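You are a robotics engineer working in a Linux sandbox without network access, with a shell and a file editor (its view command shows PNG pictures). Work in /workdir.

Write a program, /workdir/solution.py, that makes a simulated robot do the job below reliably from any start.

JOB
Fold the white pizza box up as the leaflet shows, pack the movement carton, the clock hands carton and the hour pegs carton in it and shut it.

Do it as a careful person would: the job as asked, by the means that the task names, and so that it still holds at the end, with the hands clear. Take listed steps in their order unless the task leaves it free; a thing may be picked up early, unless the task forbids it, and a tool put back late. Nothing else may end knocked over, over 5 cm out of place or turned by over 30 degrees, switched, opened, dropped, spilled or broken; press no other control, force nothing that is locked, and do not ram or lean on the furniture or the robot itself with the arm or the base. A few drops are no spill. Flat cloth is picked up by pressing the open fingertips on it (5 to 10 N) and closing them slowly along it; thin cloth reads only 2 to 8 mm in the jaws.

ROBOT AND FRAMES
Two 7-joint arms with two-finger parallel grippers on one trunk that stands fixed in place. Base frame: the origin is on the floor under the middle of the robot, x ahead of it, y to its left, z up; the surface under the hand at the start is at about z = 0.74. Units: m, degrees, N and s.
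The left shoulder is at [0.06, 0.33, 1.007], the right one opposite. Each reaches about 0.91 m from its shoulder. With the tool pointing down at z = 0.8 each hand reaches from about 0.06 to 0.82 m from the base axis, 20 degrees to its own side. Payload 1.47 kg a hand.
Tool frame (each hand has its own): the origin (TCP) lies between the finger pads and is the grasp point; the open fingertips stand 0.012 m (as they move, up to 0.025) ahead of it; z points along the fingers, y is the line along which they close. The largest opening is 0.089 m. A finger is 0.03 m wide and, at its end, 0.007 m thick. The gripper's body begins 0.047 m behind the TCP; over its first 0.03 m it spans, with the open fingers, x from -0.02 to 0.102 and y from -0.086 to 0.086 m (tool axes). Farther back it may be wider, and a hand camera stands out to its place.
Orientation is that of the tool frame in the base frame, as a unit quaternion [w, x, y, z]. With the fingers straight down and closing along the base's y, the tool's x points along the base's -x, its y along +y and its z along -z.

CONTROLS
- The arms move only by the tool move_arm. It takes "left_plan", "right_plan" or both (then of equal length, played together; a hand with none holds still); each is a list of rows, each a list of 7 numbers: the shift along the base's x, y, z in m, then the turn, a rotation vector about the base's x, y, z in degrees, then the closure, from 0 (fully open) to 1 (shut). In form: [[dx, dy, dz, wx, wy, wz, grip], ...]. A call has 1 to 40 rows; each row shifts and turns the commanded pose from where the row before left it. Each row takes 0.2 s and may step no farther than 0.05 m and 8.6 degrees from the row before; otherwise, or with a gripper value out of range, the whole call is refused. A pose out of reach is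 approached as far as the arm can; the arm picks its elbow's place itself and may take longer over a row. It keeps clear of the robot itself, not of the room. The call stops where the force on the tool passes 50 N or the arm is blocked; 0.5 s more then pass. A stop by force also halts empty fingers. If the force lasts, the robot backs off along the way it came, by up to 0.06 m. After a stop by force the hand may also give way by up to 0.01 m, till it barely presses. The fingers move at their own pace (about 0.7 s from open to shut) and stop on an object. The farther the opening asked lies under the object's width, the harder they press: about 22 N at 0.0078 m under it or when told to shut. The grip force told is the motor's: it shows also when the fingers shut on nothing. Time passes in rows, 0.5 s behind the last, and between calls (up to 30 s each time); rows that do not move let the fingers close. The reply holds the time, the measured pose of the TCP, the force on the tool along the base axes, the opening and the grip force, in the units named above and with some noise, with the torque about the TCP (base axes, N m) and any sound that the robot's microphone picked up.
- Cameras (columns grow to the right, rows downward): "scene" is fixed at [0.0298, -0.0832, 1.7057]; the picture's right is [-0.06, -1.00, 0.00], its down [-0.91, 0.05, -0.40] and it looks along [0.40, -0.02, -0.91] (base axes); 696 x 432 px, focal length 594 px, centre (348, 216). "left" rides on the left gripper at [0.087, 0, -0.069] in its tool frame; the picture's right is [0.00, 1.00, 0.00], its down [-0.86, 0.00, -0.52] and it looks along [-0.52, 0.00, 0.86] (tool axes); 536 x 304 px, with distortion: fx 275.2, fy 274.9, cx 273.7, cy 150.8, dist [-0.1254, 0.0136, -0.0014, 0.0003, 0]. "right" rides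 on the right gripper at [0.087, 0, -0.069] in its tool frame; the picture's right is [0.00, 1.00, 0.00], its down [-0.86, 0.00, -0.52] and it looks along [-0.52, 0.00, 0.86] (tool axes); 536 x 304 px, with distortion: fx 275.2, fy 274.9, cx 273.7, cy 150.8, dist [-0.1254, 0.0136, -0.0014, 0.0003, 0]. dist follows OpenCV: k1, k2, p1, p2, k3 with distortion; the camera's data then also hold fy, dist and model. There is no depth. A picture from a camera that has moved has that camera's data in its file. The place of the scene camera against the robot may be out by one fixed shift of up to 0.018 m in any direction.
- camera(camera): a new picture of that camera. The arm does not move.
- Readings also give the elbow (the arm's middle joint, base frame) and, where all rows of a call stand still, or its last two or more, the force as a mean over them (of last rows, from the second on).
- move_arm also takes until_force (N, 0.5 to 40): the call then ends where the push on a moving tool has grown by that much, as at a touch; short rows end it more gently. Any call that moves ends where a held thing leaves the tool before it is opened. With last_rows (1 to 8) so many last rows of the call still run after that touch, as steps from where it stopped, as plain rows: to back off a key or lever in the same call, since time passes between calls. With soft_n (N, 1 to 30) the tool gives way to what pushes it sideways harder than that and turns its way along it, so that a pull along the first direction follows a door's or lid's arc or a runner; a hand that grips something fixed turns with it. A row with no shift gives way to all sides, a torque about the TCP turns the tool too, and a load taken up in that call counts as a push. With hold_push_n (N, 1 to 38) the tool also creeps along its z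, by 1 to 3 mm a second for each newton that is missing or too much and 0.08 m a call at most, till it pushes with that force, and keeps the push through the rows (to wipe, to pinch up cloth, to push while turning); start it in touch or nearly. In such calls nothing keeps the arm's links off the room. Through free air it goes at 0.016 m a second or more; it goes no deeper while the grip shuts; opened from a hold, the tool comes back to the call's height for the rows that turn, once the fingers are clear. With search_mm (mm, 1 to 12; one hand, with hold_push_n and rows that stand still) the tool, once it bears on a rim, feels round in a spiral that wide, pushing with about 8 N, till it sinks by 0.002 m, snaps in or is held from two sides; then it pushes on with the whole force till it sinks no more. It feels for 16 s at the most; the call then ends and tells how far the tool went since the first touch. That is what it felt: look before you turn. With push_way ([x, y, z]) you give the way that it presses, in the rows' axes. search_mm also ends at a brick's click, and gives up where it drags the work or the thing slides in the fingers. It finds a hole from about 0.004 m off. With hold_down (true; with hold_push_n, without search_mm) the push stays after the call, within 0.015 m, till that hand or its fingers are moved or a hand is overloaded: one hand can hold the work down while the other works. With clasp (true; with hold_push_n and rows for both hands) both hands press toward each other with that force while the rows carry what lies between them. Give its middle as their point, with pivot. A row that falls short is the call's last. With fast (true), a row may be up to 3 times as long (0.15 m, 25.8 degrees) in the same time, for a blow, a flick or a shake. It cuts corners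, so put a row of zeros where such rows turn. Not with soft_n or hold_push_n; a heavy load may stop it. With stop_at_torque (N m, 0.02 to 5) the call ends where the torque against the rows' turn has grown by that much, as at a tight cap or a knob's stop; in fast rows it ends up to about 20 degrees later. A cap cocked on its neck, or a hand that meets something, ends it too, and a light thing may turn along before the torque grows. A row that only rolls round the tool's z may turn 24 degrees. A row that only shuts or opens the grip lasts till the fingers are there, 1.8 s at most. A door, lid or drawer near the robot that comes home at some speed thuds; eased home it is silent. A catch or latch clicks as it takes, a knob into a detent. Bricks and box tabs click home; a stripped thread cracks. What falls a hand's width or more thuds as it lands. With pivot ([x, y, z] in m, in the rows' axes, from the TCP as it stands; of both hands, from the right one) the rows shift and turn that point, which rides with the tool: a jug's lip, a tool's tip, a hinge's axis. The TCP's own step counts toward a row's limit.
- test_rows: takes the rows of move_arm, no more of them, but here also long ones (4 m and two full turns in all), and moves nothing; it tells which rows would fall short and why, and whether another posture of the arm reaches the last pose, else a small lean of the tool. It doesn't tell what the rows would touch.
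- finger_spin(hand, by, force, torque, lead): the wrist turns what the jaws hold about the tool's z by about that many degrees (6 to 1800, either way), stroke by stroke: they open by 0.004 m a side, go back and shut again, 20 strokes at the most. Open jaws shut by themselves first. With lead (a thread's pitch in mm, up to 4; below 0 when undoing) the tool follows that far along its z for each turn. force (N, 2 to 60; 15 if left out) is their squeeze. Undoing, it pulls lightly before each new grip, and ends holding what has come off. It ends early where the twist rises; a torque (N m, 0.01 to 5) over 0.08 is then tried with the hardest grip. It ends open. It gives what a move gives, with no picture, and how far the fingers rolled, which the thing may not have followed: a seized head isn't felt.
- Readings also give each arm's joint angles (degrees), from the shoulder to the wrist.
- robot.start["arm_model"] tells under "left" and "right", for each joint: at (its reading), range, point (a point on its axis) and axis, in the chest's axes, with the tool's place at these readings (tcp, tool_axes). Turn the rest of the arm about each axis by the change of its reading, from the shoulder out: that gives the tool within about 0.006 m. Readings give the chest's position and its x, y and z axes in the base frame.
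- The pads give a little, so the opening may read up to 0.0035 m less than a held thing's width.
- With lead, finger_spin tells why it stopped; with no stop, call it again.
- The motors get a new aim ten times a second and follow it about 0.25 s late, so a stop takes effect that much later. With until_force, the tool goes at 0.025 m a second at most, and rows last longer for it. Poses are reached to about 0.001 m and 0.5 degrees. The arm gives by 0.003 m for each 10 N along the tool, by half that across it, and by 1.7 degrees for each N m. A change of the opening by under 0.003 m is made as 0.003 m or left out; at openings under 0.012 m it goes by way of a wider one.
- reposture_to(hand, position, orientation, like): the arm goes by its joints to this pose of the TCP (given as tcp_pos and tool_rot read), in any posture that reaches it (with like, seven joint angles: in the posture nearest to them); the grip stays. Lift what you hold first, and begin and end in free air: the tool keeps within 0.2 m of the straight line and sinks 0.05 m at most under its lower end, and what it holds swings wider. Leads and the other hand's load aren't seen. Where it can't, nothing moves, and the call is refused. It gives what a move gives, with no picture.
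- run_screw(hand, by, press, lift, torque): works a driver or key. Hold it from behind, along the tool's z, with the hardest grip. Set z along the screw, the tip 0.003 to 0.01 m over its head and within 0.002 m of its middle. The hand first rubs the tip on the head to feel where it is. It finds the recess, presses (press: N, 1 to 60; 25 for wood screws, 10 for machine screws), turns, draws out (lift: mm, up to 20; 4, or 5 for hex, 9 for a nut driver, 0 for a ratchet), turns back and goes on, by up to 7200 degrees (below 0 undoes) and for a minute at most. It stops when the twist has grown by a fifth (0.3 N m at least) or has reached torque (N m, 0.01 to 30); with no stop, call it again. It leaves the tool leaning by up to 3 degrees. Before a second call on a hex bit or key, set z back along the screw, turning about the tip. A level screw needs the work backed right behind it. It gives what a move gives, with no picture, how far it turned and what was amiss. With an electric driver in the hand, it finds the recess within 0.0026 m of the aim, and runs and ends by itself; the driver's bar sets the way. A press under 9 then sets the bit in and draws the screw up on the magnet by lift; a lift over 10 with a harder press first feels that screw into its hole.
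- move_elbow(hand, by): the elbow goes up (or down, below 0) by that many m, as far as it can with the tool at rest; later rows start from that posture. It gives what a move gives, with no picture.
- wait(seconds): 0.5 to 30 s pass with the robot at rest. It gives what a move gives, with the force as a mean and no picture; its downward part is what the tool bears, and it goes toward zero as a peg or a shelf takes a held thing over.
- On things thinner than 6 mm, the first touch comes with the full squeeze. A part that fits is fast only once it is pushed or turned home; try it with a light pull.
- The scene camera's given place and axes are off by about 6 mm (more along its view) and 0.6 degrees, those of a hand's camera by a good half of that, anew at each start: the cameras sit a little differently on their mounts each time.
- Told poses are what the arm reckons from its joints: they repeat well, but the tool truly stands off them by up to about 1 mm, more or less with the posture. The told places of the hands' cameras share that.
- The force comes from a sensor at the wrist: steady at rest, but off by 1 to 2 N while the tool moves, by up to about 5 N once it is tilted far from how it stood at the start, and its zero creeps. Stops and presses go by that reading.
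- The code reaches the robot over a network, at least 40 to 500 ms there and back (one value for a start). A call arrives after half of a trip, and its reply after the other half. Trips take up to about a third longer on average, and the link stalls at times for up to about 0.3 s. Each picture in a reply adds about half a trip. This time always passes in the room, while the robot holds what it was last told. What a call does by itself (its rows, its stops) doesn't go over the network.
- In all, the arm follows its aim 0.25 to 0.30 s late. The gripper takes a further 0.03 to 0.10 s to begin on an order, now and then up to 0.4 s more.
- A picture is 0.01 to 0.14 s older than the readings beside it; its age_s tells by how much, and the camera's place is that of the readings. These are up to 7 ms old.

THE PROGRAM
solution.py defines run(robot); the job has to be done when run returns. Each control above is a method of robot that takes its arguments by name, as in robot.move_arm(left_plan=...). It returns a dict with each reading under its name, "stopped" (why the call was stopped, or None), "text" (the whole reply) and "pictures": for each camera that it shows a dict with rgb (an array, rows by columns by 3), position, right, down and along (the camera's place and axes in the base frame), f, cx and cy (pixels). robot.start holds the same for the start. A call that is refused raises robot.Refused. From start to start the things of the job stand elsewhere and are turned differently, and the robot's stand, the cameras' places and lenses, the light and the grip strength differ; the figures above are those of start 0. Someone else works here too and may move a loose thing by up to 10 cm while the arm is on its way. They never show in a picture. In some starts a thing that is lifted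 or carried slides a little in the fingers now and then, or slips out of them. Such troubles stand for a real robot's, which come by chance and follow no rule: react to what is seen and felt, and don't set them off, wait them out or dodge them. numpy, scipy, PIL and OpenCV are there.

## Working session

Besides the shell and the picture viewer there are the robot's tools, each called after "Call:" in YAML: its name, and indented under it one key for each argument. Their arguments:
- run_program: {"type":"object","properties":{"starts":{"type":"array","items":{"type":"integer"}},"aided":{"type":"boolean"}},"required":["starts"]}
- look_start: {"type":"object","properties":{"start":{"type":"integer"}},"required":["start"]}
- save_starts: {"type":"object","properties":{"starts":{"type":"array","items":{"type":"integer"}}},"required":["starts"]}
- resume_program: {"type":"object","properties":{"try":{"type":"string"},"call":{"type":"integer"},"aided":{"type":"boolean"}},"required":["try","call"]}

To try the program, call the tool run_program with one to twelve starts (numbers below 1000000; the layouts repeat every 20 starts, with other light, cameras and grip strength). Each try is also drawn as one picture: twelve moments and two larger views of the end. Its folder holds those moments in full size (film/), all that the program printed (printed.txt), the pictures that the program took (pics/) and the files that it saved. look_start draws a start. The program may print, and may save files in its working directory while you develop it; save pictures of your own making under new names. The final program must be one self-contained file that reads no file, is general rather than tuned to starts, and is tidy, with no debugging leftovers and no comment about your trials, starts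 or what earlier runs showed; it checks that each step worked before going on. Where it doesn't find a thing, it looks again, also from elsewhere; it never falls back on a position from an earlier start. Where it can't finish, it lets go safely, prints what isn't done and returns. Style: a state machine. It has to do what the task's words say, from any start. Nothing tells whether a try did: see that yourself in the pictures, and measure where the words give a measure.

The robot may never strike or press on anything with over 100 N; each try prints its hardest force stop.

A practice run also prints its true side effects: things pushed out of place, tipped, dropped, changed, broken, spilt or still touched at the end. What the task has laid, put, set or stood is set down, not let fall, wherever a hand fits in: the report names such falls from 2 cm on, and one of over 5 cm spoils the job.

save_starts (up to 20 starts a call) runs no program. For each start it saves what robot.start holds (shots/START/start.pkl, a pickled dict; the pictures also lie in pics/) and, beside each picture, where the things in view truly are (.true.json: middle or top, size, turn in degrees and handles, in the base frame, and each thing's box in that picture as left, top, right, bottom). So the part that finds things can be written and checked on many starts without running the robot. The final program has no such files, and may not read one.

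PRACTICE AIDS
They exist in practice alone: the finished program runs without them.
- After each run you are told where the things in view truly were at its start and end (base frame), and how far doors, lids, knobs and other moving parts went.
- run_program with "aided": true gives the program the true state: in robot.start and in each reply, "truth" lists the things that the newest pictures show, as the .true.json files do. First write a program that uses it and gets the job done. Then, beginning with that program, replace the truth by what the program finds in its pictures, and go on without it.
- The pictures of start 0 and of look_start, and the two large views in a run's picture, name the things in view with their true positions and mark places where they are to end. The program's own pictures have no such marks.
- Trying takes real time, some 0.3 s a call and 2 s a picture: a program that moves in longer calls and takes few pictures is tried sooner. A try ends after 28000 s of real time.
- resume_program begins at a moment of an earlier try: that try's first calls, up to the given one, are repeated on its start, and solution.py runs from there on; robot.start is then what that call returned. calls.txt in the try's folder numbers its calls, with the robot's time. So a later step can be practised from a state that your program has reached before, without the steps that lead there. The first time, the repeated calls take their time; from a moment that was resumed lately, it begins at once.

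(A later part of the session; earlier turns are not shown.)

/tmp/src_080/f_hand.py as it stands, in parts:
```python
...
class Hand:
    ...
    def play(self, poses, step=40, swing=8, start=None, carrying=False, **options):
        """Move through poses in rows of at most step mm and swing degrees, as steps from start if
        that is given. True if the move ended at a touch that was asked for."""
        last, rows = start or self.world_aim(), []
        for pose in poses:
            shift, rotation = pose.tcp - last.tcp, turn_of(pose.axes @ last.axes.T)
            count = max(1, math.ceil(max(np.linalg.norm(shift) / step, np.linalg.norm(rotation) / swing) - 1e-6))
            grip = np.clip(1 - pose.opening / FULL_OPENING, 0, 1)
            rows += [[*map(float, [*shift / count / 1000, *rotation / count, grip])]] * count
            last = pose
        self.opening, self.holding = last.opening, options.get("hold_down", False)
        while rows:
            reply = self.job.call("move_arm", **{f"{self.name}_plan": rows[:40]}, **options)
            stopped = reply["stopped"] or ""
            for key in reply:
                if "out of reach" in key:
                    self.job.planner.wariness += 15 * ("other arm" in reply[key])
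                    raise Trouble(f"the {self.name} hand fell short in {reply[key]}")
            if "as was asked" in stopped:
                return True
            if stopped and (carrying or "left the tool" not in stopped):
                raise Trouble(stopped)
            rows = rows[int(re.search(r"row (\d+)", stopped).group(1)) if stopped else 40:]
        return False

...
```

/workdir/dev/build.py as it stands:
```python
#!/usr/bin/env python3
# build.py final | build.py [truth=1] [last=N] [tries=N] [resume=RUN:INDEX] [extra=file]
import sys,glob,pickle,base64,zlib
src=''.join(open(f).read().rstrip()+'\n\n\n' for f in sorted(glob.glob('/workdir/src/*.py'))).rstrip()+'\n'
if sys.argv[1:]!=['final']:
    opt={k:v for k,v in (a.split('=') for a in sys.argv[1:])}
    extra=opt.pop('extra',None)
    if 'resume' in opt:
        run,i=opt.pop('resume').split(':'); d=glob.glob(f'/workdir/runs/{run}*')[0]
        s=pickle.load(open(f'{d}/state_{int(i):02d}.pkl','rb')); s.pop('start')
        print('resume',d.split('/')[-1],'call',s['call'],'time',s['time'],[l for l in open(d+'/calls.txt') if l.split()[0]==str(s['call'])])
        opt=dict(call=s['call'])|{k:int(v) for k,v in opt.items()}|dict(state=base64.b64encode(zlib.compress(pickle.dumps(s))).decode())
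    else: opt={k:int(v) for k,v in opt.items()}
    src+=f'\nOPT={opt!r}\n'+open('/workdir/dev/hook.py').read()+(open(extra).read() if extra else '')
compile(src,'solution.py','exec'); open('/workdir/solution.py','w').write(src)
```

```bash
cd /workdir; cat src/h_folds.py
```

```text
# ---------------------------------------------------------------- folding motions, in box axes
#
# A flap is taken off the table by the pad of one open finger: the pad's corner presses on the
# cut edge, rolls it up by friction, and the other corner is twisted under it. `side` (1 or -1)
# says at which end of the crease the hand's camera is.

FINGER_HALF, FINGER_THICK = 15, 7
SET_SHARE = 0.64  # the share of a further bend that a crease keeps
Scoop = namedtuple("Scoop", "force down opening lean twist roll back")
FLAP_SCOOP = Scoop(force=9, down=4.5, opening=FULL_OPENING, lean=3.5, twist=5, roll=7, back=3)
STRIP_SCOOP = Scoop(force=7, down=1, opening=62, lean=8, twist=8, roll=11, back=4)


def pad_at(spot, axes, opening, way, corner=0):
    """The end of the pad of the finger that stands toward way, at a spot."""
    return Pose.of_tip(spot, axes, opening, (corner, np.sign(axes[:, 1] @ way) * opening / 2, 0))


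def back_at(spot, axes, way, offset=FINGER_THICK):
    """The end of the shut fingers' back that faces way, at a spot."""
    return Pose.of_tip(spot, axes, 0, (0, np.sign(axes[:, 1] @ way) * offset, 0))


def press_at(spot, axes):
    """The shut fingers over a spot, with their lowest edge at its height."""
    return Pose.of_tip(spot, axes, 0).shifted(Z * (abs(axes[2]) @ (FINGER_HALF, FINGER_THICK, 0)))


class Flap(namedtuple("Flap", "hinge out length side")):
    """A part of the blank that lies on the table beyond a crease, and how the hand meets it."""

    @property
    def crease(self):
        return np.cross(Z, self.out)

    def along(self, angle):
        return self.out * cos(angle) + Z * sin(angle)

    def underside(self, angle, reach):
        return self.hinge + HALF_CARD * (Z + self.along(angle - 90)) + reach * self.along(angle)

    def axes(self, lean, twist=0, roll=0):
        return turn(Z, twist) @ turn(self.out, roll) @ tool_axes(self.side * self.crease, self.out, lean)

    def corner(self, which, opening):
        return self.side * vec(which * FINGER_HALF, opening / 2, 0)

    def contact(self, angle, lean, overlap):
        """Where the fingertips are when they bear on the flap, overlapping it by so much."""
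        if angle < 90 - lean:
            return self.underside(angle, self.length) + overlap * self.axes(lean)[:, 2]
        return self.underside(angle, self.length - overlap)

    def ready_pose(self, scoop):
        spot = self.hinge + FINGER_HALF * self.crease + (self.length + 5) * self.out
        return Pose.of_tip(spot, self.axes(scoop.lean, scoop.twist), scoop.opening, self.corner(1, scoop.opening))

    def under_pose(self, edge, scoop, lean, depth, share):
        """The pad's leading corner under an edge; share is how much of the roll is left."""
        axes = self.axes(lean, -scoop.back * share, scoop.roll * share)
        return Pose.of_tip(edge + depth * axes[:, 2] - FINGER_HALF * self.crease, axes, scoop.opening,
                           self.corner(-1, scoop.opening))

    def arc_pose(self, angle, lean=12):
        overlap = ramp(angle, (36, 90 - lean), (6, 11))
        opening = ramp(angle, (70, 115), (FLAP_SCOOP.opening, 27))
        return pad_at(self.contact(angle, lean, overlap), self.axes(lean), opening, self.out)

    def press_pose(self, angle):
        return back_at(self.contact(angle, 0, 8), self.axes(0), -self.out)

    def pressed_angle(self, hand):
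        tip = hand.pose.tip((0, -self.side * FINGER_THICK, 0)) - self.hinge - HALF_CARD * Z
        out, up = tip @ self.out, tip[2]
        return math.degrees(math.atan2(up, out) + math.asin(HALF_CARD / math.hypot(up, out))) % 360


def get_under(hand, flap, scoop, path):
    """Scoop the flap's edge off the table and lead it along the path, pushing on it."""
    ready, push = flap.ready_pose(scoop), -scoop.force * flap.out
    first, second = flap.corner(1, scoop.opening), flap.corner(-1, scoop.opening)
    hand.move([ready.shifted(62 * Z)])
    hand.lower_to(ready.shifted(5 * Z))
    hand.touch_down(ready, force=2, step=2)
    sunk = hand.aim.shifted(-Z * max(0, hand.give(scoop.down * Z - push)[2]))
    hand.move([sunk] * 6, push=push)
    rolls, twists = np.linspace(0, 1, round(scoop.roll / 1.8) + 1)[1:], np.linspace(0, 1, scoop.back + 1)[1:]
    aim = hand.aim
    hand.move([aim.turned(turn(flap.out, scoop.roll * s), second).shifted(Z * s * scoop.roll / 22)
               for s in rolls], push=push)
    aim = hand.aim
    hand.move([aim.turned(turn(Z, -(scoop.twist + scoop.back) * s), first) for s in twists], push=push)
    hand.move(path, start=path[0], push=push)
    if hand.force @ flap.out < 2 or abs((hand.pose.tcp - path[-1].tcp) @ flap.out) > 9:
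        raise Trouble("the edge slipped off the finger")


def lift_flap(hand, flap, scoop, top):
    """Take a flat flap off the table and bend it up to top degrees."""
    first = math.degrees(3.2 / flap.length)
    get_under(hand, flap, scoop, [
        flap.under_pose(flap.underside(angle, flap.length), scoop, ramp(angle, (first, 22), (scoop.lean, 12)),
                        ramp(angle, (first, 36), (3, 6)), ramp(angle, (first, 30), (1, 0)))
        for angle in np.linspace(first, 36, 11)])
    hand.move([flap.arc_pose(angle).shifted(hand.give(ramp(angle, (36, 125), (6, 4.5)) * flap.along(angle + 90)))
               for angle in np.linspace(36, top, 10)[1:]])
    hand.job.call("wait", seconds=1)
    hand.shift(15 * flap.out + 45 * Z)


def overbend(hand, flap, goal, most):
    """Bend a raised flap on to goal degrees, with at most so much force, and let it spring back."""
    hand.move([raised(flap.press_pose(15), 75)])
    hand.lower_to(flap.press_pose(15))
    hand.move([flap.press_pose(angle) for angle in np.linspace(15, min(135, goal), 9)[1:]])
    for _ in range(7):
        angle = flap.pressed_angle(hand)
        if angle > goal - 1.5 or hand.force[2] > most:
            break
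        hand.shift(flap.press_pose(min(goal + 1, angle + 9)).tcp - hand.pose.tcp, step=3)
    inward = flap.along(flap.pressed_angle(hand) + 90)
    if hand.force @ inward < -7:
        hand.move([hand.pose.shifted(hand.give(7 * inward)).opened(0)])
    hand.job.call("wait", seconds=4)
    reached = flap.pressed_angle(hand)
    hand.move([flap.press_pose(angle) for angle in np.linspace(reached, min(reached, 85), 6)[1:]])
    hand.shift(45 * Z)
    return reached


class Ear(namedtuple("Ear", "across end camera")):
    """An ear of a standing side: across points to that side, end to the ear."""

    def pose(self, angle):
        """The shut fingers behind the ear. At first they lean away from the side, so as not to push
        it over; then they rise, to carry the ear over the floor's slots."""
        along = self.end * cos(angle) - self.across * sin(angle)
        inward = -self.across * cos(angle) - self.end * sin(angle)
        axes = tool_axes(self.camera, self.across, ramp(angle, (45, 90), (12, 0)))
        depth = FINGER_HALF * abs(inward @ axes[:, 0]) + FINGER_THICK * abs(inward @ axes[:, 1]) + HALF_CARD
        spot = 96.5 * self.across + 88 * self.end + 36 * along - depth * inward
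        return press_at(spot + Z * ramp(angle, (50, 115), (6, 23)), axes)


def turn_ear_in(hand, ear, start, top):
    hand.move([withdrawn(ear.pose(start), 62)])
    hand.lower_to(ear.pose(start))
    if hand.move([ear.pose(angle) for angle in np.linspace(start, top, 16)[1:]], until_force=12):
        raise Trouble("the ear is caught")
    hand.job.call("wait", seconds=3)
    hand.move([ear.pose(angle) for angle in np.linspace(top, 70, 5)[1:]] + [raised(ear.pose(70), 75)])


class Strip(Flap):
    """The front wall, its top and the inner wall. `wall` is the front wall's angle, `knee` the
    sum of the two folds at its top."""

    def inner_wall(self, wall, top, knee, reach):
        return (self.hinge + HALF_CARD * (Z + self.along(wall + knee - 90)) + 49 * self.along(wall)
                + 7.1 * self.along(wall + top) + reach * self.along(wall + knee))

    def end(self, wall, knee, back=0):
        return self.inner_wall(wall, knee - min(knee / 2, 12), knee, 45 - back)

    def knee_pose(self, wall, knee, lean, overlap):
        axes = self.axes(lean)
        spot = self.end(wall, knee) + overlap * axes[:, 2] if wall + knee < 90 - lean else self.end(wall, knee, overlap)
        return pad_at(spot, axes, STRIP_SCOOP.opening, Y)

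    def curl_pose(self, wall, knee, reach=36):
        top, lean = min(knee - 10, 90), ramp(knee, (110, 170), (0, -12))
        spot = (self.inner_wall(wall, top, knee, reach) if wall + knee > 90
                else self.inner_wall(wall, top, knee, 45) - 9 * Z)
        return back_at(spot, self.axes(lean), -Y, ramp(wall + knee + lean, (176, 184), (7, -7)))

    def wall_pose(self, wall, opening):
        overlap = ramp(wall, (50, 89), (8, 5))
        return pad_at(self._replace(length=49).contact(wall, 15, overlap), self.axes(15), opening, Y)

    def jaw_pose(self, knee, lean, most_top=82):
        """One pad behind the upright front wall, the other on the inner wall."""
        axes = self.axes(lean)
        spot, across = self.inner_wall(90, min(0.65 * knee, most_top), knee, 36), self.side * axes[:, 1]
        opening = (93.3 - spot[1]) / across[1] if lean >= 0 else (vec(0, 93.3, 50) - spot) @ across
        return pad_at(spot, axes, opening, -Y)


def crease_strip(hand, strip, scoop):
    """Take the flat strip off the table so that the folds at the wall's top give first."""
    get_under(hand, strip, scoop, [
        strip.under_pose(strip.end(11 - 10 * s, 14 - 8 * s), scoop, 5 + 3 * s, 6 - 1.5 * s, s)
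        for s in np.linspace(1, 0, 7)])
    stations = np.array([(11, 14, 5, 6), (16, 25, 2, 6), (20, 37, 0, 6), (23, 50, -3, 7),
                         (32, 65, -3, 10), (55, 55, 0, 12), (88, 48, 0, 12)], float)
    hand.move([strip.knee_pose(*between) for a, b in zip(stations, stations[1:])
               for between in np.linspace(a, b, 4)[1:]])
    hand.job.call("wait", seconds=1.5)
    hand.move([strip.knee_pose(wall, knee, 0, 12) for wall, knee in ((75, 40), (60, 30), (45, 22))])
    hand.shift(vec(0, 20, 40))


def curl_strip(hand, strip):
    """Push the front wall up against the ears and curl the inner wall over them. Pressing close
    to the wall first makes its top fold rather than the weaker crease beyond."""
    def over(y, height):
        return Pose.of_tip((0, y, height), strip.axes(0), 0)

    hand.move([over(175, 130), over(175, 65)])
    hand.move([strip.curl_pose(wall, ramp(wall, (40, 80), (25, 42)), ramp(wall, (55, 89), (36, 22)))
               for wall in np.linspace(42, 89, 8)])
    hand.move([over(76, height) for height in np.linspace(70, 48, 12)])
    hand.job.call("wait", seconds=2)
    hand.move([over(*spot) for spot in ((76, 53), (69, 53), (62, 52), (54, 49), (46, 46))])
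    hand.move([strip.curl_pose(89, knee) for knee in np.linspace(105, 174, 15)])
    hand.job.call("wait", seconds=3)
    hand.shift(vec(0, -18, 4))
    hand.shift(90 * Z)


def roll_strip(hand, strip):
    """Stand the curled strip up and squeeze the inner wall down past the floor."""
    hand.move([strip.wall_pose(38, 67).shifted(70 * Z), strip.wall_pose(38, 67)])
    hand.move([strip.wall_pose(wall, 67) for wall in np.linspace(46, 89, 8)]
              + [strip.wall_pose(89, opening) for opening in (59, 52, 46, 46)])
    hand.move([strip.jaw_pose(knee, ramp(knee, (90, 125, 155), (15, 5, -12))) for knee in np.linspace(90, 155, 17)[1:]])
    hand.move([strip.jaw_pose(165, -12, 72)] * 3)
    pinch = strip.jaw_pose(180, -12, 72).opened(0)
    hand.move([pinch] * 3)
    hand.job.call("wait", seconds=1.5)
    hand.move([pinch.shifted(-6 * Z)] * 2)
    hand.move([pinch.shifted(-3 * Z).opened(max(36, hand.now.opening + 16))] * 2)
    hand.shift(vec(0, -5, 80))


def lock_strip(hand, strip, spots):
    """Pinch the doubled wall at its foot and press it home at some spots along it. Gives how
    thick it was and how high it stands at most."""
    def astride(height, opening):
        return Pose.of_tip((0, 88.5, height), strip.axes(-4), opening)

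    hand.move([astride(70, 31)])
    hand.lower_to(astride(9, 31))
    hand.move([astride(9, 0)] * 4)
    thickness, heights = hand.now.opening, []
    hand.move([astride(9, 31)] * 2)
    hand.shift(70 * Z)
    for x in spots:
        hand.move([Pose.of_tip((x, 85, height), strip.axes(0), 0) for height in (80, 80, 80, 64)])
        hand.touch_down(Pose.of_tip((x, 85, 55), strip.axes(0), 0))
        hand.move([hand.aim] * 10, push=-28 * Z)
        heights.append(hand.pose.tip()[2])
        hand.shift(45 * Z)
    return thickness, max(heights)


# The lid. `back` is the back wall's angle, `lid` and `flap` those of the next two creases, and
# `lift` the lid's angle to the table while both back creases give.

LID_LENGTH = 174.8
FRONT_VIEW = Pose.of_tip((0, 190, 180), tool_axes(X, Y, 20), 50)


def lid_way(angle):
    return vec(0, -cos(angle), sin(angle))


def lid_point(back, lid, reach, outside=HALF_CARD):
    return (vec(0, -91.6, HALF_CARD) + 49.1 * lid_way(back) + reach * lid_way(back + lid)
            + outside * lid_way(back + lid - 90))


def flap_point(back, lid, flap, reach):
    angle = back + lid + flap
    return lid_point(back, lid, 173.3, 0) + reach * lid_way(angle) + HALF_CARD * lid_way(angle - 90)


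def back_and_lid(lift):
    lid = max(min(0.43 * lift, 14), lift - 90)
    return lift - lid, lid


def hook_pose(camera, lift, flap, lean=None):
    """The outer pad under the half raised flap."""
    lean = ramp(lift, (0, 35), (32, 5)) if lean is None else lean
    return pad_at(flap_point(*back_and_lid(lift), flap + 5, 22), tool_axes(camera, -Y, lean), 60, -Y)


def shove_pose(back, lid, lean, overlap):
    """The shut fingers' narrow side behind the lid's free edge."""
    axes = tool_axes(-Y, -Y, lean)
    spot = (lid_point(back, lid, LID_LENGTH) + overlap * axes[:, 2] if back + lid < 90 - lean
            else lid_point(back, lid, LID_LENGTH - overlap))
    return Pose.of_tip(spot, axes, 0, (-FINGER_HALF, 0, 0))


def raise_pose(lift):
    return shove_pose(*back_and_lid(lift), ramp(lift, (40, 90), (42, 30)), ramp(lift, (20, 70, 127), (16, 20, 25)))


def lower_pose(lid):
    return shove_pose(90, lid, 32, LID_LENGTH - 90 / sin(lid))


def stop_pose(y, z):
    """Open fingers as a stop behind the back wall."""
    return Pose.of_tip((0, y, z), tool_axes(-Y, -Y, 12), 80, (-FINGER_HALF, 0, 0))


def tuck_pose(camera, lid, flap, opening=56):
    """One pad on the flap, the other finger on the lid."""
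    spot = flap_point(90, lid, flap, 24)
    spans = spot - np.array([lid_point(90, lid, reach) for reach in np.linspace(60, 170, 221)])
    span = spans[abs(np.linalg.norm(spans, axis=1) - opening).argmin()]
    lean = min(-12, math.degrees(math.atan2(span[2], span[1])))
    return pad_at(spot, tool_axes(camera, -Y, lean), opening, Y)


def catch_pose(camera, flap):
    return pad_at(flap_point(90, 68, flap, 24), tool_axes(camera, -Y, -15), 50, Y)


def hook_lid(hand, camera, flap):
    """Lift the flat lid by its flap till the back creases give, and let it down again."""
    under = hook_pose(camera, 0, flap)
    hand.move([under.shifted(vec(0, -18, 70))])
    hand.lower_to(under.shifted(-18 * Y))
    hand.move([under], step=6)
    hand.move([hook_pose(camera, lift, flap) for lift in np.linspace(0, 100, 22)[1:]])
    hand.job.call("wait", seconds=3)
    hand.move([hook_pose(camera, lift, flap, 5) for lift in np.linspace(100, 40, 8)[1:]])
    hand.shift(60 * Z)
    hand.shift(-130 * Y)
```

```bash
cd /workdir; sed -n 1,300p src/i_job.py
```

```text
# ---------------------------------------------------------------- both hands at the box

class Job:
    """The robot, and all that is believed about the things on the table."""

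    def __init__(self, robot):
        self.robot, self.reply = robot, robot.start
        self.box = self.around = None
        self.guesses = self.possible = []
        self.cartons, self.packed, self.failed_grips = {}, [], []
        self.lost = False
        self.tries = 1
        self.clicks = 0
        self.hands = [Hand(self, "left"), Hand(self, "right")]
        self.planner = Planner(self)

    def call(self, method, **arguments):
        self.reply = getattr(self.robot, method)(**arguments)
        self.clicks += str(self.reply.get("heard")).count("click")
        return self.reply

    def rest_pose(self, hand):
        return Pose.of_tip((330, 500 * hand.side, 220), tool_axes(heading(32 * hand.side)), 0)

    def fly(self, goals):
        goals = {hand: goal for hand, goal in goals.items() if not hand.is_near(goal)}
        for hand, poses in self.planner.routes(goals):
            hand.play(poses, step=48, swing=8.4)
            hand.raise_elbow()

    def high_views(self):
        views, y = [], (160, 210, 270)[self.tries % 3]
        for x, lean in ((340, 20), (380, 0), (430, -20)):
            self.fly({hand: Pose.of_tip((x, y * hand.side, 310), tool_axes(heading(190 * hand.side), X, lean), 0)
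                      for hand in self.hands})
            views += [hand.view() for hand in self.hands]
        return views

    def view_pose(self, hand, spot, camera):
        """A pose over a spot in the world, or as near as the arm gets; camera counts from the
        arm's own direction."""
        bearing, far = hand.bearing(spot), np.clip(np.linalg.norm((spot - hand.shoulder)[:2]), 300, 640)
        tip = (*(hand.shoulder + far * heading(bearing))[:2], spot[2])
        return Pose.of_tip(tip, tool_axes(heading(bearing + camera)), 0)

    def expect(self, guesses):
        """Name the ways in which creases may stand after the work that now begins."""
        self.guesses = self.possible = guesses

    def read(self, views):
        """Bring the belief about the box up to date. Guesses are kept till views decide them."""
        box, lead = read_box(views, self.box, self.guesses)
        self.lost = box is None
        if self.lost:
            raise Trouble("the box is not where it was")
        self.box, self.guesses = box, self.guesses if lead < 4 else []
        return views

    def look(self, *hands):
        return self.read([hand.view() for hand in hands])

    def inspect(self, hand):
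        """Look at the box; while creases stay in doubt, look at them from other sides too."""
        views, start = self.look(hand), hand.now
        for swing in (80, -80, 40, -40, 130, -130):
            if self.guesses and len(views) < 3:
                spot = self.box.outlines()[NAMES.index(next(iter(self.guesses[0])))].mean(0)
                camera = math.degrees(math.atan2(start.axes[1, 0], start.axes[0, 0])) + swing
                pose = Pose.of_tip((*spot[:2], max(spot[2] + 90, 140)), tool_axes(heading(camera)), hand.opening)
                if self.planner.clearance(hand, pose) > 5:
                    self.fly({hand: pose})
                    views = self.read(views + [hand.view()])
        self.guesses = []

    @property
    def unpacked(self):
        return [carton for carton in CARTONS if carton.name not in self.packed]

    def note_cartons(self, views):
        for carton in self.unpacked:
            sighting = find_carton(views, self.box, carton)
            if sighting:
                self.cartons[carton.name] = sighting

    def find_again(self):
        views = self.high_views()
        if read_box(views, self.box, self.guesses)[0] is None:
            self.box = find_box(views, self.box) or self.box
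        self.read(views)

    def slide_box(self, place):
        """Take the box by a side that stands, or press on it while none does, and slide it to a place."""
        sides = [(99 * out[0], y, 30) for side, out in SIDES for y in (-45, 0, 45) if self.box.angles[f"{side} side"] > 70]
        choices = [Choice(hand, [Pose.of_tip(spot, tool_axes(camera, Y, lean), 36 if sides else 80)], abs(lean) / 4, None)
                   for hand in self.hands for spot in sides or [(0, -60, 3), (0, -120, 3)]
                   for camera in (Y, -Y) for lean in (0, 20, -20)]
        margins = self.planner.margins_of(choices, np.array([self.box.place, place])).min(0)
        hand, (pose,), *_ = choices[np.argmax(margins.clip(max=AMPLE) - [c.cost for c in choices])]
        self.fly({other: self.rest_pose(other) for other in self.hands if other is not hand})
        self.fly({hand: withdrawn(pose).in_world(self.box.place)})
        self.look(hand)
        if sides:
            hand.move([withdrawn(pose, 65)])
            hand.lower_to(pose)
            hand.move([pose.opened(0)] * 4)
        else:
            hand.hold(pose, 10)
        start, change = hand.aim, place - self.box.place
        change[2] = wrap(change[2])
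        hand.play([start.in_world(self.box.place + share * change) for share in np.linspace(0, 1, 6)[1:]], step=10, swing=3)
        self.box = self.box.but(place=place)
        if sides:
            hand.move([hand.aim.opened(pose.opening)] * 3)
        hand.lift_off()
        self.look(hand)

    def is_free(self, pose, passing):
        """Whether a hand at a pose in box axes keeps off all that stands up, also while creases
        pass these angles."""
        balls = arm_balls(*pose, pose.tcp, pose.tcp)[:HAND]
        return all((self.box.but(angles, (0, 0, 0)).distance(balls) - RADII[:HAND]).min() > 8 for angles in [{}, *passing])

    def works(self, ways, poses_of):
        """Each hand with each way to do a piece of work."""
        return [Choice(hand, [raised(poses[0]), *poses], 0, way)
                for way in ways for poses in [poses_of(way)] for hand in self.hands]

    def holds(self, spots, passing):
        """Each way to hold the box down at one of the spots while creases pass these angles."""
        choices = []
        for (rank, spot), way, lean, side in itertools.product(enumerate(spots), range(0, 360, 30), (12, 24, 35), (1, -1)):
            pose = press_at((*spot, 3), tool_axes(heading(way + 90 * side), heading(way), lean))
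            if self.is_free(pose, passing):
                choices += [Choice(hand, [withdrawn(pose), pose], lean / 8 + rank / 2, None) for hand in self.hands]
        return choices

    def arrange(self, works, holds):
        """Plan a piece of work, and slide the box to where it can be done."""
        for _ in range(4):
            plan = self.planner.best(works, holds)
            if plan.margin < -15:
                break
            if plan.place is self.box.place:
                return plan
            self.slide_box(plan.place)
        raise Trouble("there is no room to work")

    def prepare(self, works, holds, force):
        """Hold the box down with one hand and bring the other over its work."""
        plan = self.arrange(works, holds)
        self.fly({choice.hand: choice.poses[0].in_world(self.box.place) for choice in (plan.hold, plan.work)})
        self.look(*self.hands)
        if np.linalg.norm((self.box.place - plan.place)[:2]) > 25:
            raise Trouble("the box has moved")
        plan.hold.hand.hold(plan.hold.poses[1], force)
        self.inspect(plan.work.hand)
        self.fly({plan.work.hand: plan.work.poses[0].in_world(self.box.place)})
        return plan.work.hand, plan.work.detail

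    def let_go(self):
        for hand in self.hands:
            if hand.holding:
                hand.lift_off()

    def back_off(self):
        """Take both hands off the work, the holding one last. One that is hemmed in goes again."""
        for hand in 2 * sorted(self.hands, key=lambda hand: hand.holding):
            try:
                hand.retreat()
            except (Trouble, self.robot.Refused) as trouble:
                print(f"backing off: {trouble}")


# ---------------------------------------------------------------- the steps
#
# Each step does its work, looks at the result and says whether it is good. It may be entered
# again at any time, and then goes on from what it sees.

def spread(name, low, high):
    return [{name: angle} for angle in range(low, high + 1, 4)]


def survey(job):
    """Find the blank and all around it, and calibrate the hand cameras on the blank's outline."""
    job.box = job.around = None
    for hand in job.hands:
        hand.mount[:] = 0
    high = job.high_views()
    job.box = find_box(high)
    if job.box is None:
        return False
    job.around, low = Surroundings(high, job.box), []
    for camera in (100, 0, -100):
        job.fly({hand: job.view_pose(hand, to_world(job.box.place, vec(0, y, 150)), camera * hand.side)
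                 for hand, y in zip(job.hands, (120, -240))})
        low += [hand.view() for hand in job.hands]
    views = high + low
    job.box = fit_box(views, job.box, {}, (14, 10, 7, 4, 2.5, 2.5), mounts=[hand.mount for hand in job.hands])
    job.around = Surroundings(high, job.box)
    job.note_cartons(views)
    return all(share_seen(group, job.box) > 0.55 for group in (high, low[0::2], low[1::2]))


def raise_flap(job, name, hinge, out, length, spots, goal, most):
    """Crease a side, a wing or the lid's flap till it rests at about the goal angle."""
    def poses(flap):
        return [flap.ready_pose(FLAP_SCOOP), flap.arc_pose(50), flap.arc_pose(100), flap.press_pose(15),
                flap.press_pose(150 if most else 80)]

    def check():
        hand.move([raised(flap.press_pose(15))])
        job.inspect(hand)
        job.fly({hand: raised(flap.press_pose(15)).in_world(job.box.place)})

    ears = [ear for ear, panel in PANELS.items() if panel.parent == name]
    guesses = [guess | dict.fromkeys(ears, bend) for guess in spread(name, 0, 120) for bend in ((0, -18, -35) if ears else (0,))]
    hand, flap = job.prepare(job.works([Flap(hinge, out, length, side) for side in (1, -1)], poses),
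                             job.holds(spots, [{name: angle} for angle in (60, 100, 125, 155)]), 30)
    bent = 100
    if job.box.angles[name] < 25:
        job.expect(guesses)
        lift_flap(hand, flap, FLAP_SCOOP._replace(force=7 + 1.5 * min(job.tries, 4)), bent)
        check()
    for _ in range(3):
        if not 25 < job.box.angles[name] < goal - 4:
            break
        job.expect(guesses)
        bent = overbend(hand, flap, min(bent + (goal - job.box.angles[name]) / SET_SHARE, 168), most)
        check()
    return job.box.angles[name] > goal - 7


def raise_side(job, side, out):
    spots = [(x * out[0], y) for y in (0, 35, -35) for x in (0, -20, -40)]
    return raise_flap(job, f"{side} side", 96.5 * out, out, 49.1, spots, 86, 30)


def raise_wing(job, side, out):
    spots = [(x * out[0], y) for y in (-215, -180) for x in (-35, 0)]
    return raise_flap(job, f"{side} wing", 92 * out - 247 * Y, out, 39.4, spots, 95, 15)


def raise_lid_flap(job):
    return raise_flap(job, "flap", -314 * Y, -Y, 40, [(0, -200), (0, -175), (0, -155)], 45, 15)


def fold_ear(job, name, across, end):
    side = PANELS[name].parent
    spots = [(x * across[0], y * end[1]) for x, y in ((0, -20), (0, -50), (-40, -50))]
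    hand, ear = job.prepare(
        job.works([Ear(across, end, camera) for camera in (X, Y, -X, -Y)],
                  lambda ear: [ear.pose(angle) for angle in (-55, 20, 90, 155)]),
        job.holds(spots, [{name: angle} for angle in (90, 125, 155)]), 18)
    if job.box.angles[name] < 78:
        job.expect([guess | {side: job.box.angles[side] - sag} for guess in spread(name, -38, 120) for sag in (0, 6)])
        turn_ear_in(hand, ear, job.box.angles[name] - 28, min(150 + 5 * job.tries, 165))
        hand.move([raised(ear.pose(45))])
        job.inspect(hand)
    return job.box.angles[name] > 74


def strip_guesses():
    """How the strip may lie: flat, creased, curled, caught on the floor or locked."""
    def strip(wall, top, inner):
        return {"front wall": wall, "wall top": top, "inner wall": inner}

    squared = {f"{side} {part}": 89.5 for side, _ in SIDES for part in ("side", "front ear")}
    return ([strip(0, 0, 0), strip(89.5, 90, 90) | squared, strip(89.5, 76, 103) | squared]
            + [strip(wall, top, 2) for wall in range(10, 51, 5) for top in (12, 21, 30, 39)]
            + [strip(wall, *knee) for wall in (44, 50, 56) for knee in ((54, 28), (54, 42), (50, 60), (35, 65))])


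def fold_front_wall(job):
    """Raise the front wall, roll the inner wall over the ears and lock its two tabs in the floor."""
    def poses(strip):
        return [strip.ready_pose(STRIP_SCOOP), strip.knee_pose(88, 48, 0, 12), strip.curl_pose(89, 174).shifted(-15 * Y),
                strip.wall_pose(46, 67), strip.jaw_pose(90, 15), strip.jaw_pose(180, -12, 72)]

    def wall():
        return job.box.angles["front wall"]

    def check():
        over = Pose.of_tip((0, 130, 150), strip.axes(0), hand.opening)
        hand.move([over])
        job.inspect(hand)
        job.fly({hand: over.in_world(job.box.place)})

    hand, strip = job.prepare(job.works([Strip(91.5 * Y, Y, 101.1, side) for side in (-1, 1)], poses),
                              job.holds([(0, -55), (35, -50), (-35, -50)], []), 30)
    if wall() < 25:
        job.expect(strip_guesses())
        crease_strip(hand, strip, STRIP_SCOOP._replace(force=5 + 2 * min(job.tries, 4)))
        check()
    if 25 <= wall() < 75:
        job.expect(strip_guesses())
        curl_strip(hand, strip)
        roll_strip(hand, strip)
        check()
    if wall() < 75:
        return False
```

```bash
cd /workdir; sed -n 300,580p src/i_job.py; cat dev/hook.py
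```

```text
        return False
    job.expect(strip_guesses())
    thickness, height = lock_strip(hand, strip, (0,) if job.tries == 1 else (0, 45, -45))
    check()
    return thickness < 13 and height < 52.5 and wall() > 85 and (job.clicks >= 2 or job.tries > 2)


Pick = namedtuple("Pick", "carton hand place width spare")


def grip_pose(place, height, opening):
    return Pose.of_tip((*place[:2], height), tool_axes(heading(place[2])), min(opening, FULL_OPENING))


def finger_room(job, carton, pose):
    """How far the fingers at a pose in world axes keep from the walls and from the other cartons."""
    points = np.array([pose.tip((x, side * (pose.opening / 2 + out), -8))
                       for x in (-15, -5, 5, 15) for out in (0, 8) for side in (1, -1)])
    gaps = [job.box.distance(points).min() - HALF_CARD]
    for other in CARTONS:
        if other is not carton and other.name in job.cartons:
            place, _, size, _ = job.cartons[other.name]
            local = to_local(other.spot, to_local(job.box.place, points)) if other.name in job.packed else to_local(place, points)
            gaps.append((abs(local) - size / 2)[:, :2].max(1).min())
    return min(gaps)


def symmetry(carton):
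    return 90 if carton.size[0] == carton.size[1] else 180


def packings(job):
    """Ways to pack the first carton in the list that the fingers can get down beside."""
    judged = []
    for (rank, carton), quarter, spare, hand in itertools.product(enumerate(job.unpacked), range(4), (16, 7), job.hands):
        place, floor, size, _ = job.cartons[carton.name]
        pick = Pick(carton, hand, place + 90 * quarter * Z, size[1 - quarter % 2], spare)
        if pick.width < FULL_OPENING - 10:
            over, down = (grip_pose(pick.place, height, pick.width + spare) for height in (HOVER, floor + 5))
            failures = sum(np.linalg.norm(wrap(pick.place - failed, 180)) < 8 for failed in job.failed_grips)
            cost = (12 * max(3 - finger_room(job, carton, down), 0) - min(job.planner.reach(hand, [over, down]), AMPLE)
                    - spare + 10 * pick.width / size[1] + 40 * rank + 25 * failures)
            judged.append((cost, 90 * quarter, pick))
    judged.sort(key=lambda entry: entry[0])
    least, _, first = judged[0]
    carton, choices = first.carton, {}
    for cost, turned, pick in judged:
        for angle in range(turned % symmetry(carton), 360, symmetry(carton)):
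            if pick.carton is carton and cost < least + 30:
                poses = [grip_pose(carton.spot + angle * Z, height, pick.width - 3) for height in (HOVER, 5.5)]
                choices.setdefault((pick.hand, angle), Choice(pick.hand, poses, cost - least, pick))
    return list(choices.values())


def sight(job, carton, views, *floor):
    """Where the views show a carton. If they do not, it has to be searched for."""
    job.cartons[carton.name] = find_carton(views, job.box, carton, *floor)
    if job.cartons[carton.name] is None:
        del job.cartons[carton.name]
        raise Trouble(f"the {carton.name} is not in view")
    return job.cartons[carton.name]


def take_carton(job, pick):
    """Look at the carton, feel for what it lies on, look once more and grip it. Gives the pose of that grip."""
    def follow(views, *floor):
        change = sight(job, carton, views, *floor).place - place
        change[2] = wrap(change[2], 90)
        if np.linalg.norm(change) > 18:
            raise Trouble(f"the {carton.name} has moved")
        return place + change

    carton, hand, place, width, spare = pick
    job.fly({hand: grip_pose(place, HOVER, width + spare)})
    views = [hand.view()]
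    job.note_cartons(views)
    place = follow(views)
    _, floor, size, _ = job.cartons[carton.name]
    hand.play([grip_pose(place, height, width + spare) for height in (HOVER, max(floor + size[2] + 25, 60))])
    hand.play([grip_pose(place, floor - 14, width + spare)], step=4, until_force=3)
    if hand.now.tip()[2] > floor + 7:
        job.failed_grips.append(place)
        hand.retreat()
        sight(job, carton, [hand.view()])
        raise Trouble(f"the fingers did not get down beside the {carton.name}")
    floor = hand.now.tip()[2]
    grip = grip_pose(follow([hand.view()], floor, 1.5), floor + 2.5, width - 3)
    hand.play([grip.opened(hand.opening)] + [grip] * 4)
    del job.cartons[carton.name]
    if not hand.grips(width):
        raise Trouble(f"the fingers missed the {carton.name}")
    return grip


def carry(job, pick, goal):
    """Take the held carton just over the box's walls to a pose in world axes, allow for how it
    lies in the fingers, and lower it till it rests on something. True if that is about the goal."""
    hand = pick.hand
    other = next(other for other in job.hands if other is not hand)
    hand.play(job.planner.route(hand, hand.world_aim(), hand.roll(), raised(goal, 68), other.balls(), 68)[1], carrying=True)
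    held = find_carton([hand.view()], job.box, pick.carton, 65, 4)
    if held and held.floor > 45:
        along = goal.axes[:, 0]
        goal = goal.shifted(along * np.clip((hand.now.tip() - held.place * (1, 1, 0)) @ along, -25, 25))
        hand.play([raised(goal, 68)], carrying=True)
    if not hand.play([goal.shifted(15 * Z)], step=8, until_force=3, carrying=True) or hand.reading("force")[2] < 1:
        hand.play([goal.shifted(-7 * Z)], step=3, until_force=2, carrying=True)
    return hand.now.tip()[2] < goal.tip()[2] + 13


def pack(job):
    """Take the next carton from where it lies and set it down at its spot in the box."""
    if any(carton.name not in job.cartons for carton in job.unpacked):
        job.note_cartons(job.read(job.high_views()))
    if any(carton.name not in job.cartons for carton in job.unpacked):
        raise Trouble("a carton is not in view")
    plan = job.arrange(packings(job), [])
    pick = carton, hand, _, width, _ = plan.work.detail
    job.fly({other: job.rest_pose(other) for other in job.hands if other is not hand})
    job.fly({hand: plan.work.poses[0].opened(0).in_world(job.box.place)})
    job.look(hand)
    grip = take_carton(job, pick)
    try:
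        placed = carry(job, pick, plan.work.poses[1].in_world(job.box.place))
    except Trouble:
        if not hand.grips(width):
            raise
        placed = False
    if not placed:
        carry(job, pick, grip)
    hand.move([hand.aim.opened(width + 12)] * 3)
    hand.move([raised(hand.aim)])
    place = sight(job, carton, job.look(hand) if placed else [hand.view()], 3).place
    off = to_local(carton.spot, to_local(job.box.place, place * (1, 1, 0)))
    if abs(off[0]) < 9 and abs(off[1]) < 6 and abs(wrap(place[2] - job.box.place[2] - carton.spot[2], symmetry(carton))) < 8:
        job.packed.append(carton.name)
    return carton.name in job.packed


def floor_holds(job, lift):
    """Ways for the left hand to hold the packed box down by its floor, between the cartons, while the lid rises."""
    poses = [press_at((-20, y, 3), tool_axes(heading(camera), Y, lean))
             for y in (0, 15, 30) for lean in (12, 18, 24, 30) for camera in range(30, 151, 15)]
    return [Choice(job.hands[0], [withdrawn(pose), pose], 0, None) for pose in poses
            if job.is_free(pose, [dict(zip(("back wall", "lid"), back_and_lid(lift)))])]


def lid_guesses(job):
    """How the lid may stand: sprung back, held over the box, or with its flap tucked in."""
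    flap = min(job.box.angles["flap"], 66)
    return [{"lid": lid, "back wall": back, "flap": bent} for back, lid, bent in (
        [(back, lid, flap) for back in range(0, 61, 5) for lid in range(0, back + 1, 10)]
        + [(90, lid, flap) for lid in range(24, 77, 4)] + [(87, lid, 89) for lid in (78, 83, 88, 93)])]


def lid_lift(job):
    return job.box.angles["back wall"] + job.box.angles["lid"]


def crease_back_wall(job):
    flap = job.box.angles["flap"]
    works = job.works((X, -X), lambda camera: [hook_pose(camera, lift, flap) for lift in (0, 35, 70, 100)])
    hand, camera = job.prepare(works, floor_holds(job, 100), 18)
    if lid_lift(job) < 15:
        job.expect(lid_guesses(job))
        hook_lid(hand, camera, flap)
        job.inspect(hand)
    return lid_lift(job) > 15


def tuck_lid_in(job):
    """One hand pushes the lid over and then backs the box; the other tucks the flap in."""
    def check(angles):
        job.box, job.guesses = job.box.but(angles), job.possible
        job.look(front)
        if abs(lid_lift(job) - angles["back wall"] - angles["lid"]) > 12:
            raise Trouble("the lid did not follow the hand")

    front, back = job.hands
    behind, ready = (Pose.of_tip((0, y, z), tool_axes(-Y, -Y, lean), 0) for y, z, lean in ((-340, 220, 0), (-380, 170, 42)))
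    job.prepare([Choice(back, [behind, ready, raise_pose(24), raise_pose(127), stop_pose(-94, 7)], 0, None)],
                floor_holds(job, 127), 18)
    job.expect(lid_guesses(job))
    lift = lid_lift(job) - ramp(lid_lift(job), (30, 90), (8, 16))
    back.move([ready, shove_pose(*back_and_lid(lift), ramp(lift, (40, 90), (42, 30)), -25)])
    back.move([raise_pose(lift)], step=20)
    back.move([raise_pose(angle) for angle in np.linspace(lift, 127, 22)[1:]])
    front.move([withdrawn(front.aim, 75)], step=20)
    front.move(sweep(front.aim, FRONT_VIEW, 0))
    back.move([lower_pose(lid) for lid in np.linspace(37, 66, 12)[1:]], step=10)
    flap = job.box.angles["flap"]
    check({"back wall": 90, "lid": 66})
    back.move([lower_pose(66)], step=5)
    front.move([catch_pose(X, flap).shifted(25 * Z)])
    front.move([catch_pose(X, flap + 5)], step=6)
    back.shift(vec(0, -20, 20), step=10)
    back.move([stop_pose(-135, 80), stop_pose(-118, 8)])
    back.move([stop_pose(-94, 7)], step=5)
    stations = np.array([(68, flap + 3), (70.5, 78), (73, 100), (75, 120), (80, 118)])
    front.move([tuck_pose(X, *between) for a, b in zip(stations, stations[1:]) for between in np.linspace(a, b, 5)[1:]])
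    front.shift(vec(0, 16, 3), step=4)
    front.shift(60 * Z, step=10)
    front.move([FRONT_VIEW])
    check({"back wall": 87, "lid": 84, "flap": 89})
    back.shift(vec(0, -30, 20), step=10)
    back.move([raised(back.aim)])


def shut_lid(job):
    """Tuck the lid's flap in, press the lid home and see that it stays."""
    front = job.hands[0]
    if job.guesses:
        job.find_again()
    if lid_lift(job) < 165:
        tuck_lid_in(job)
    job.expect(lid_guesses(job))
    job.fly({front: Pose.of_tip((0, 58, 150), tool_axes(X), 0).in_world(job.box.place)})
    front.move([Pose.of_tip((0, 58, 90), tool_axes(X), 0)])
    front.move([Pose.of_tip((0, 60, 51.5), tool_axes(X), 0)], step=4, until_force=12)
    job.call("wait", seconds=3)
    front.shift(100 * Z, step=20)
    views = [front.view()]
    front.move([FRONT_VIEW])
    job.read(views + [front.view()])
    return lid_lift(job) > 176


def rest(job):
    job.fly({hand: job.rest_pose(hand) for hand in job.hands})
    return True


# ---------------------------------------------------------------- the state machine

State = namedtuple("State", "name step arguments")
SIDES, ENDS = (("near", -X), ("far", X)), (("front", Y), ("back", -Y))
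STATES = [
    State("find the things", survey, ()),
    *(State(f"raise the {side} side", raise_side, (side, out)) for side, out in SIDES),
    *(State(f"turn in the {side} {end} ear", fold_ear, (f"{side} {end} ear", across, way))
      for end, way in ENDS for side, across in SIDES),
    State("fold and lock the front wall", fold_front_wall, ()),
    *(State(f"raise the {side} wing", raise_wing, (side, out)) for side, out in SIDES),
    State("raise the lid's flap", raise_lid_flap, ()),
    *(State(f"pack the {nth} carton", pack, ()) for nth in ("first", "second", "third")),
    State("crease the back wall", crease_back_wall, ()),
    State("shut the lid", shut_lid, ()),
    State("take the hands away", rest, ()),
]
MOST_TRIES = 8


def attempt(job, state):
    """Run a state once. True if it reached its goal; either way the hands end off the box."""
    try:
        if job.lost:
            job.find_again()
        done = state.step(job, *state.arguments)
        job.let_go()
        return done
    except (Trouble, job.robot.Refused) as trouble:
        print(f"{state.name}: {trouble}")
        job.guesses = job.possible
        job.back_off()
        return False


def run(robot):
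    job, index = Job(robot), 0
    while index < len(STATES) and job.tries <= MOST_TRIES:
        if attempt(job, STATES[index]):
            index, job.tries, job.planner.wariness = index + 1, 1, 0
            job.expect([])
        else:
            job.tries += 1
    if index < len(STATES):
        print("Not done:", ", ".join(state.name for state in STATES[index:]))
    else:
        print("The box is folded, packed and shut.")


# ================================================================ DEV HOOK
import pickle, base64, time, traceback, zlib
np.set_printoptions(precision=1, suppress=True, linewidth=220)
_LOG=[]
def log(*a):
    if not _LOG: _LOG.append(open('log.txt','w'))
    _LOG[0].write(' '.join(str(x) for x in a)+'\n'); _LOG[0].flush()
_print=print
def print(*a): log('PRINT',*a); _print(*a)
def _name(n): return n.replace('white pizza box ','').replace('left','far').replace('right','near').replace('lid wing','wing').replace('lid flap','flap')
def _short(n): return ''.join(w[0] for w in n.split()) if ' ' in n and n!='far wing' else {'far wing':'fwi'}.get(n,n)
class Spy:
    def __init__(s,robot):
        s.r=robot; s.start=robot.start; s.Refused=robot.Refused; s.n=OPT.get('call',0); s.T={}; s.fresh={}; s.job=None; s.t=0; s.looks=0
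        if 'left_tcp_pos' not in s.start: s.start={**s.start,**robot.wait(seconds=0.5)}; s.n+=1
    def __getattr__(s,m):
        def f(**k):
            rep=getattr(s.r,m)(**k); s.n+=1
            for t in rep.get('truth') or []:
                s.T[_name(t['name'])]=t; s.fresh[_name(t['name'])]=t
            if m=='camera': return rep
            s.t=rep.get('time',s.t)
            job=s.job; job.reply=rep
            fr=[x.name for x in traceback.extract_stack()[:-1] if x.name not in('call','play','move','shift','f','_mv2')][-1]
            t=f"  [{s.n}] {s.t:.0f} {fr}"
            for h in job.hands:
                if h.name+'_plan' in k or (m!='move_arm' and h.now.tip()[2]<100):
                    p,F=(h.pose,h.force) if job.box else (h.now,h.reading('force'))
                    t+=f" {h.name[0]}{p.tip()} F{F} w{p.opening:.0f}"
            if m=='move_elbow':
                h=[h for h in job.hands if h.name==k['hand']][0]; t+=f" {h.name} elbow off {np.linalg.norm(arm_posture(h.shoulder,*h.now[:2])[1]-h.joints()[0][3]):.0f}"
            if rep.get('stopped'): t+=' STOP '+('touch' if 'as was asked' in rep['stopped'] else rep['stopped'][:200])
            for key in rep:
                if 'heard' in key or 'reach' in key: t+=f' {key}={rep[key]}'
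            if fr!='fly' or 'STOP' in t or 'reach' in t: log(t)
            return rep
        return f
def true_box(spy,belief):
    ang={n:float(spy.T[n]['now']) for n in NAMES[1:] if n in spy.T}
    b=Box((0,0,0),belief.angles|ang); ns=[n for n in NAMES[1:] if n in spy.fresh]
    if len(ns)<3: return None
    A=b.points(np.array([NAMES.index(n) for n in ns]),np.array([PANELS[n].hinge for n in ns]))[:,:2]
    B=np.array([spy.fresh[n]['pivot'][:2] for n in ns])*1000
    w=np.array([0.05 if 'wing' in n or 'ear' in n else 1 for n in ns])[:,None]
    am,bm=(A*w).sum(0)/w.sum(),(B*w).sum(0)/w.sum(); a,c=(A-am)*w,B-bm
    yaw=math.degrees(math.atan2((a[:,0]*c[:,1]-a[:,1]*c[:,0]).sum(),(a*c).sum()))
    return b.but(place=vec(*(bm-turn(Z,yaw)[:2,:2]@am),yaw))
_View=View.__init__
def _vi(self,picture,mount,balls,around=None):
    _View(self,picture,mount,balls,around); p=dict(picture); p['rgb']=cv2.imencode('.png',p['rgb'])[1]; self.raw=(p,mount,balls,around and around.leaflet,around and around.edge)
View.__init__=_vi
_view=Hand.view
def _hv(self):
    spy=self.job.robot
    if getattr(spy,'lastview',-9)!=spy.n: spy.fresh={}
    v=_view(self); spy.lastview=spy.n; return v
Hand.view=_hv
_read=read_box
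def report(spy,box,tb,names):
    d=box.place-tb.place
    return f"err {d[0]:.1f} {d[1]:.1f} {wrap(d[2]):.2f} "+' '.join(f"{_short(n)} {box.angles[n]:.0f}/{tb.angles[n]:.0f}" for n in NAMES[1:] if n in names or abs(box.angles[n]-tb.angles[n])>4)
def read_box(views,box,guesses):
    spy=SPY[0]; t=time.process_time(); got,lead=_read(views,box,guesses); names=guesses[0] if guesses else []; t=time.process_time()-t
    tb=true_box(spy,got or box) if spy.T else None
    pickle.dump(dict(views=[v.raw for v in views],box=(box.place,box.angles),guesses=guesses,true=tb and (tb.place,tb.angles),T=spy.fresh,got=got and (got.place,got.angles)),open(f'look_{spy.n:04d}.pkl','wb'))
    if got is None: log(f' LOOK {spy.n} FAILED')
    else: log(f' LOOK {spy.n} seen {share_seen(views,got):.2f}'+(f' lead {lead:.0f}' if guesses else '')+f' moved {got.place-box.place}',report(spy,got,tb,names) if tb else ' '.join(f"{_short(n)} {got.angles[n]:.0f}" for n in names))
    return (tb,99) if OPT.get('truth') and tb else (got,lead)
_fit=fit_box
def fit_box(views,box,*a,**k):
    r=_fit(views,box,*a,**k)
    if k.get('mounts'):
        spy=SPY[0]; pickle.dump(dict(views=[v.raw for v in views],box=(box.place,box.angles),T=spy.T),open(f'survey_{spy.n:04d}.pkl','wb'))
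        log(' SEEN',[tuple(int(x.sum()) for x in edge_tally([v],r,2.5))[::-1] for v in views])
    return r
_fc=find_carton
def find_carton(views,box,carton,*floors):
    s=_fc(views,box,carton,*floors); spy=SPY[0]; t=spy.T.get(carton.name)
    pickle.dump(dict(views=[v.raw for v in views],carton=carton.name,floors=floors,box=(box.place,box.angles),T=spy.fresh),open(f'carton_{spy.n:04d}.pkl','wb'))
    log(' CARTON',spy.n,carton.name[:5],s and f'{s.place.round()} floor {s.floor:.0f} h {s.size[2]:.0f} misfit {s.misfit:.1f}',t and f"true {np.array(t['centre'])*1000-TABLE} {t['yaw']} {t['tilt']}"); return s
_best=Planner.best
def _describe(c):
    if c is None: return '-'
    p=c.poses[-1]; z=p.axes[:,2]
    return f"{c.hand.name} cam{math.degrees(math.atan2(p.axes[1,0],p.axes[0,0])):.0f} lean{math.degrees(math.acos(min(1,-z[2]))):.0f}@{math.degrees(math.atan2(-z[1],-z[0])):.0f} {p.tip().round()}"
def _b(self,works,holds,*a,**k):
    t=time.process_time(); p=_best(self,works,holds,*a,**k)
    log(f" PLAN margin {p.margin:.0f} box {self.job.box.place}",'' if p.place is self.job.box.place else f'-> {p.place}','work',_describe(p.work),'hold',_describe(p.hold),f'{time.process_time()-t:.1f}s'); return p
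Planner.best=_b
SPY=[]
_init=Job.__init__
def _ji(self,robot):
    spy=Spy(robot); SPY.append(spy); spy.job=self; _init(self,spy)
    if OPT.get('state'):
        s=pickle.loads(zlib.decompress(base64.b64decode(OPT['state'])))
        self.box=Box(*s['box']); self.around=Surroundings.__new__(Surroundings); self.around.__dict__=s['around']; self.around.free=self.around.free.astype(np.float32)
        self.cartons={k:Sighting(*v) if len(v)==4 else Sighting(v[0],v[1],[c.size for c in CARTONS if c.name==k][0],v[2]) for k,v in s['cartons'].items()}; self.packed=s.get('packed',[]); spy.T=s['T']
        for h,m,o in zip(self.hands,s['mounts'],s['openings']): h.mount[:]=m; h.opening=o
        STATES[:]=STATES[s['index']:]
    if 'only' in OPT: STATES[:]=[x for x in STATES if _ALL.index(x.name) in (0,11,12,13)]
    if 'last' in OPT: STATES[:]=[x for x in STATES if _ALL.index(x.name)<=OPT['last']]
Job.__init__=_ji
_ALL=[s.name for s in STATES]
def save_state(job,index):
    a=dict(job.around.__dict__); a['free']=np.round(a['free'].clip(-4,120)).astype(np.int8)
    pickle.dump(dict(index=index,call=job.robot.n,time=job.robot.t,box=(job.box.place,job.box.angles),around=a,cartons={k:tuple(v) for k,v in job.cartons.items()},T=job.robot.T,packed=job.packed,
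                     mounts=[h.mount for h in job.hands],openings=[h.opening for h in job.hands],start={k:v for k,v in job.robot.start.items() if k not in('pictures','truth','text')}),open(f'state_{index:02d}.pkl','wb'))
_attempt=attempt
def attempt(job,state):
    i=_ALL.index(state.name); spy=job.robot
    log(f'STATE {i} {state.name} try {job.tries} call {spy.n} t {spy.t:.0f} {time.strftime("%H:%M:%S")}')
    try: ok=_attempt(job,state)
    except BaseException: log(traceback.format_exc()); raise
    if i==0 and job.box and job.around:
        tb=true_box(spy,job.box) if spy.T else None
        log(' SURVEY',job.box.place,tb and report(spy,job.box,tb,[]),'edge',job.around.edge,'leaflet',job.around.leaflet,*[h.mount for h in job.hands])
    if ok: save_state(job,i+1); log(' DONE',spy.n)
    else:
        log('FAILED',state.name)
        if job.tries>=OPT.get('tries',9): job.tries=99
    return ok

def peek(job,names,cams=('scene','left','right'),tag=''):
    spy=job.robot; spy.fresh={}
    for c in cams:
        spy.camera(camera=c)
        if all(n in spy.fresh for n in names): break
    log('   TRUE',tag,*(f"{_short(n)} {spy.fresh[n]['now']:.0f}" if n in spy.fresh else f'{_short(n)} ?' for n in names))
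def sync(job):
    spy=job.robot; spy.fresh={}
    for c in ('scene','left','right'): spy.camera(camera=c)
    job.box=true_box(spy,job.box) or job.box
STRIP=['front wall','wall top','inner wall','near side','far side','near front ear','far front ear']
```

```bash
cd /workdir; sed -i 's/wariness += 15 \*/wariness += 25 */' src/f_hand.py; python3 dev/build.py tries=6; cat dev/log.sh; ls runs | tail -12; df -h /workdir | tail -1
```

```text
#!/bin/bash
# log.sh RUNPREFIX [grep-v pattern]
cd /workdir; for d in runs/$1*; do echo "== $d"; if [ "$2" = "s" ]; then grep -v '^  \[' $d/log.txt; else cat $d/log.txt; fi | sed 's/\[ */[/g; s/  */ /g; s/ \]/]/g' | cut -c1-${3:-200}; done
080_start46
080_start47
080_start48
080_start49
083_start20
083_start22
083_start25
083_start26
083_start29
083_start31
083_start34
083_start47
/dev/vda        252G  3.5G   78G   5% /
```

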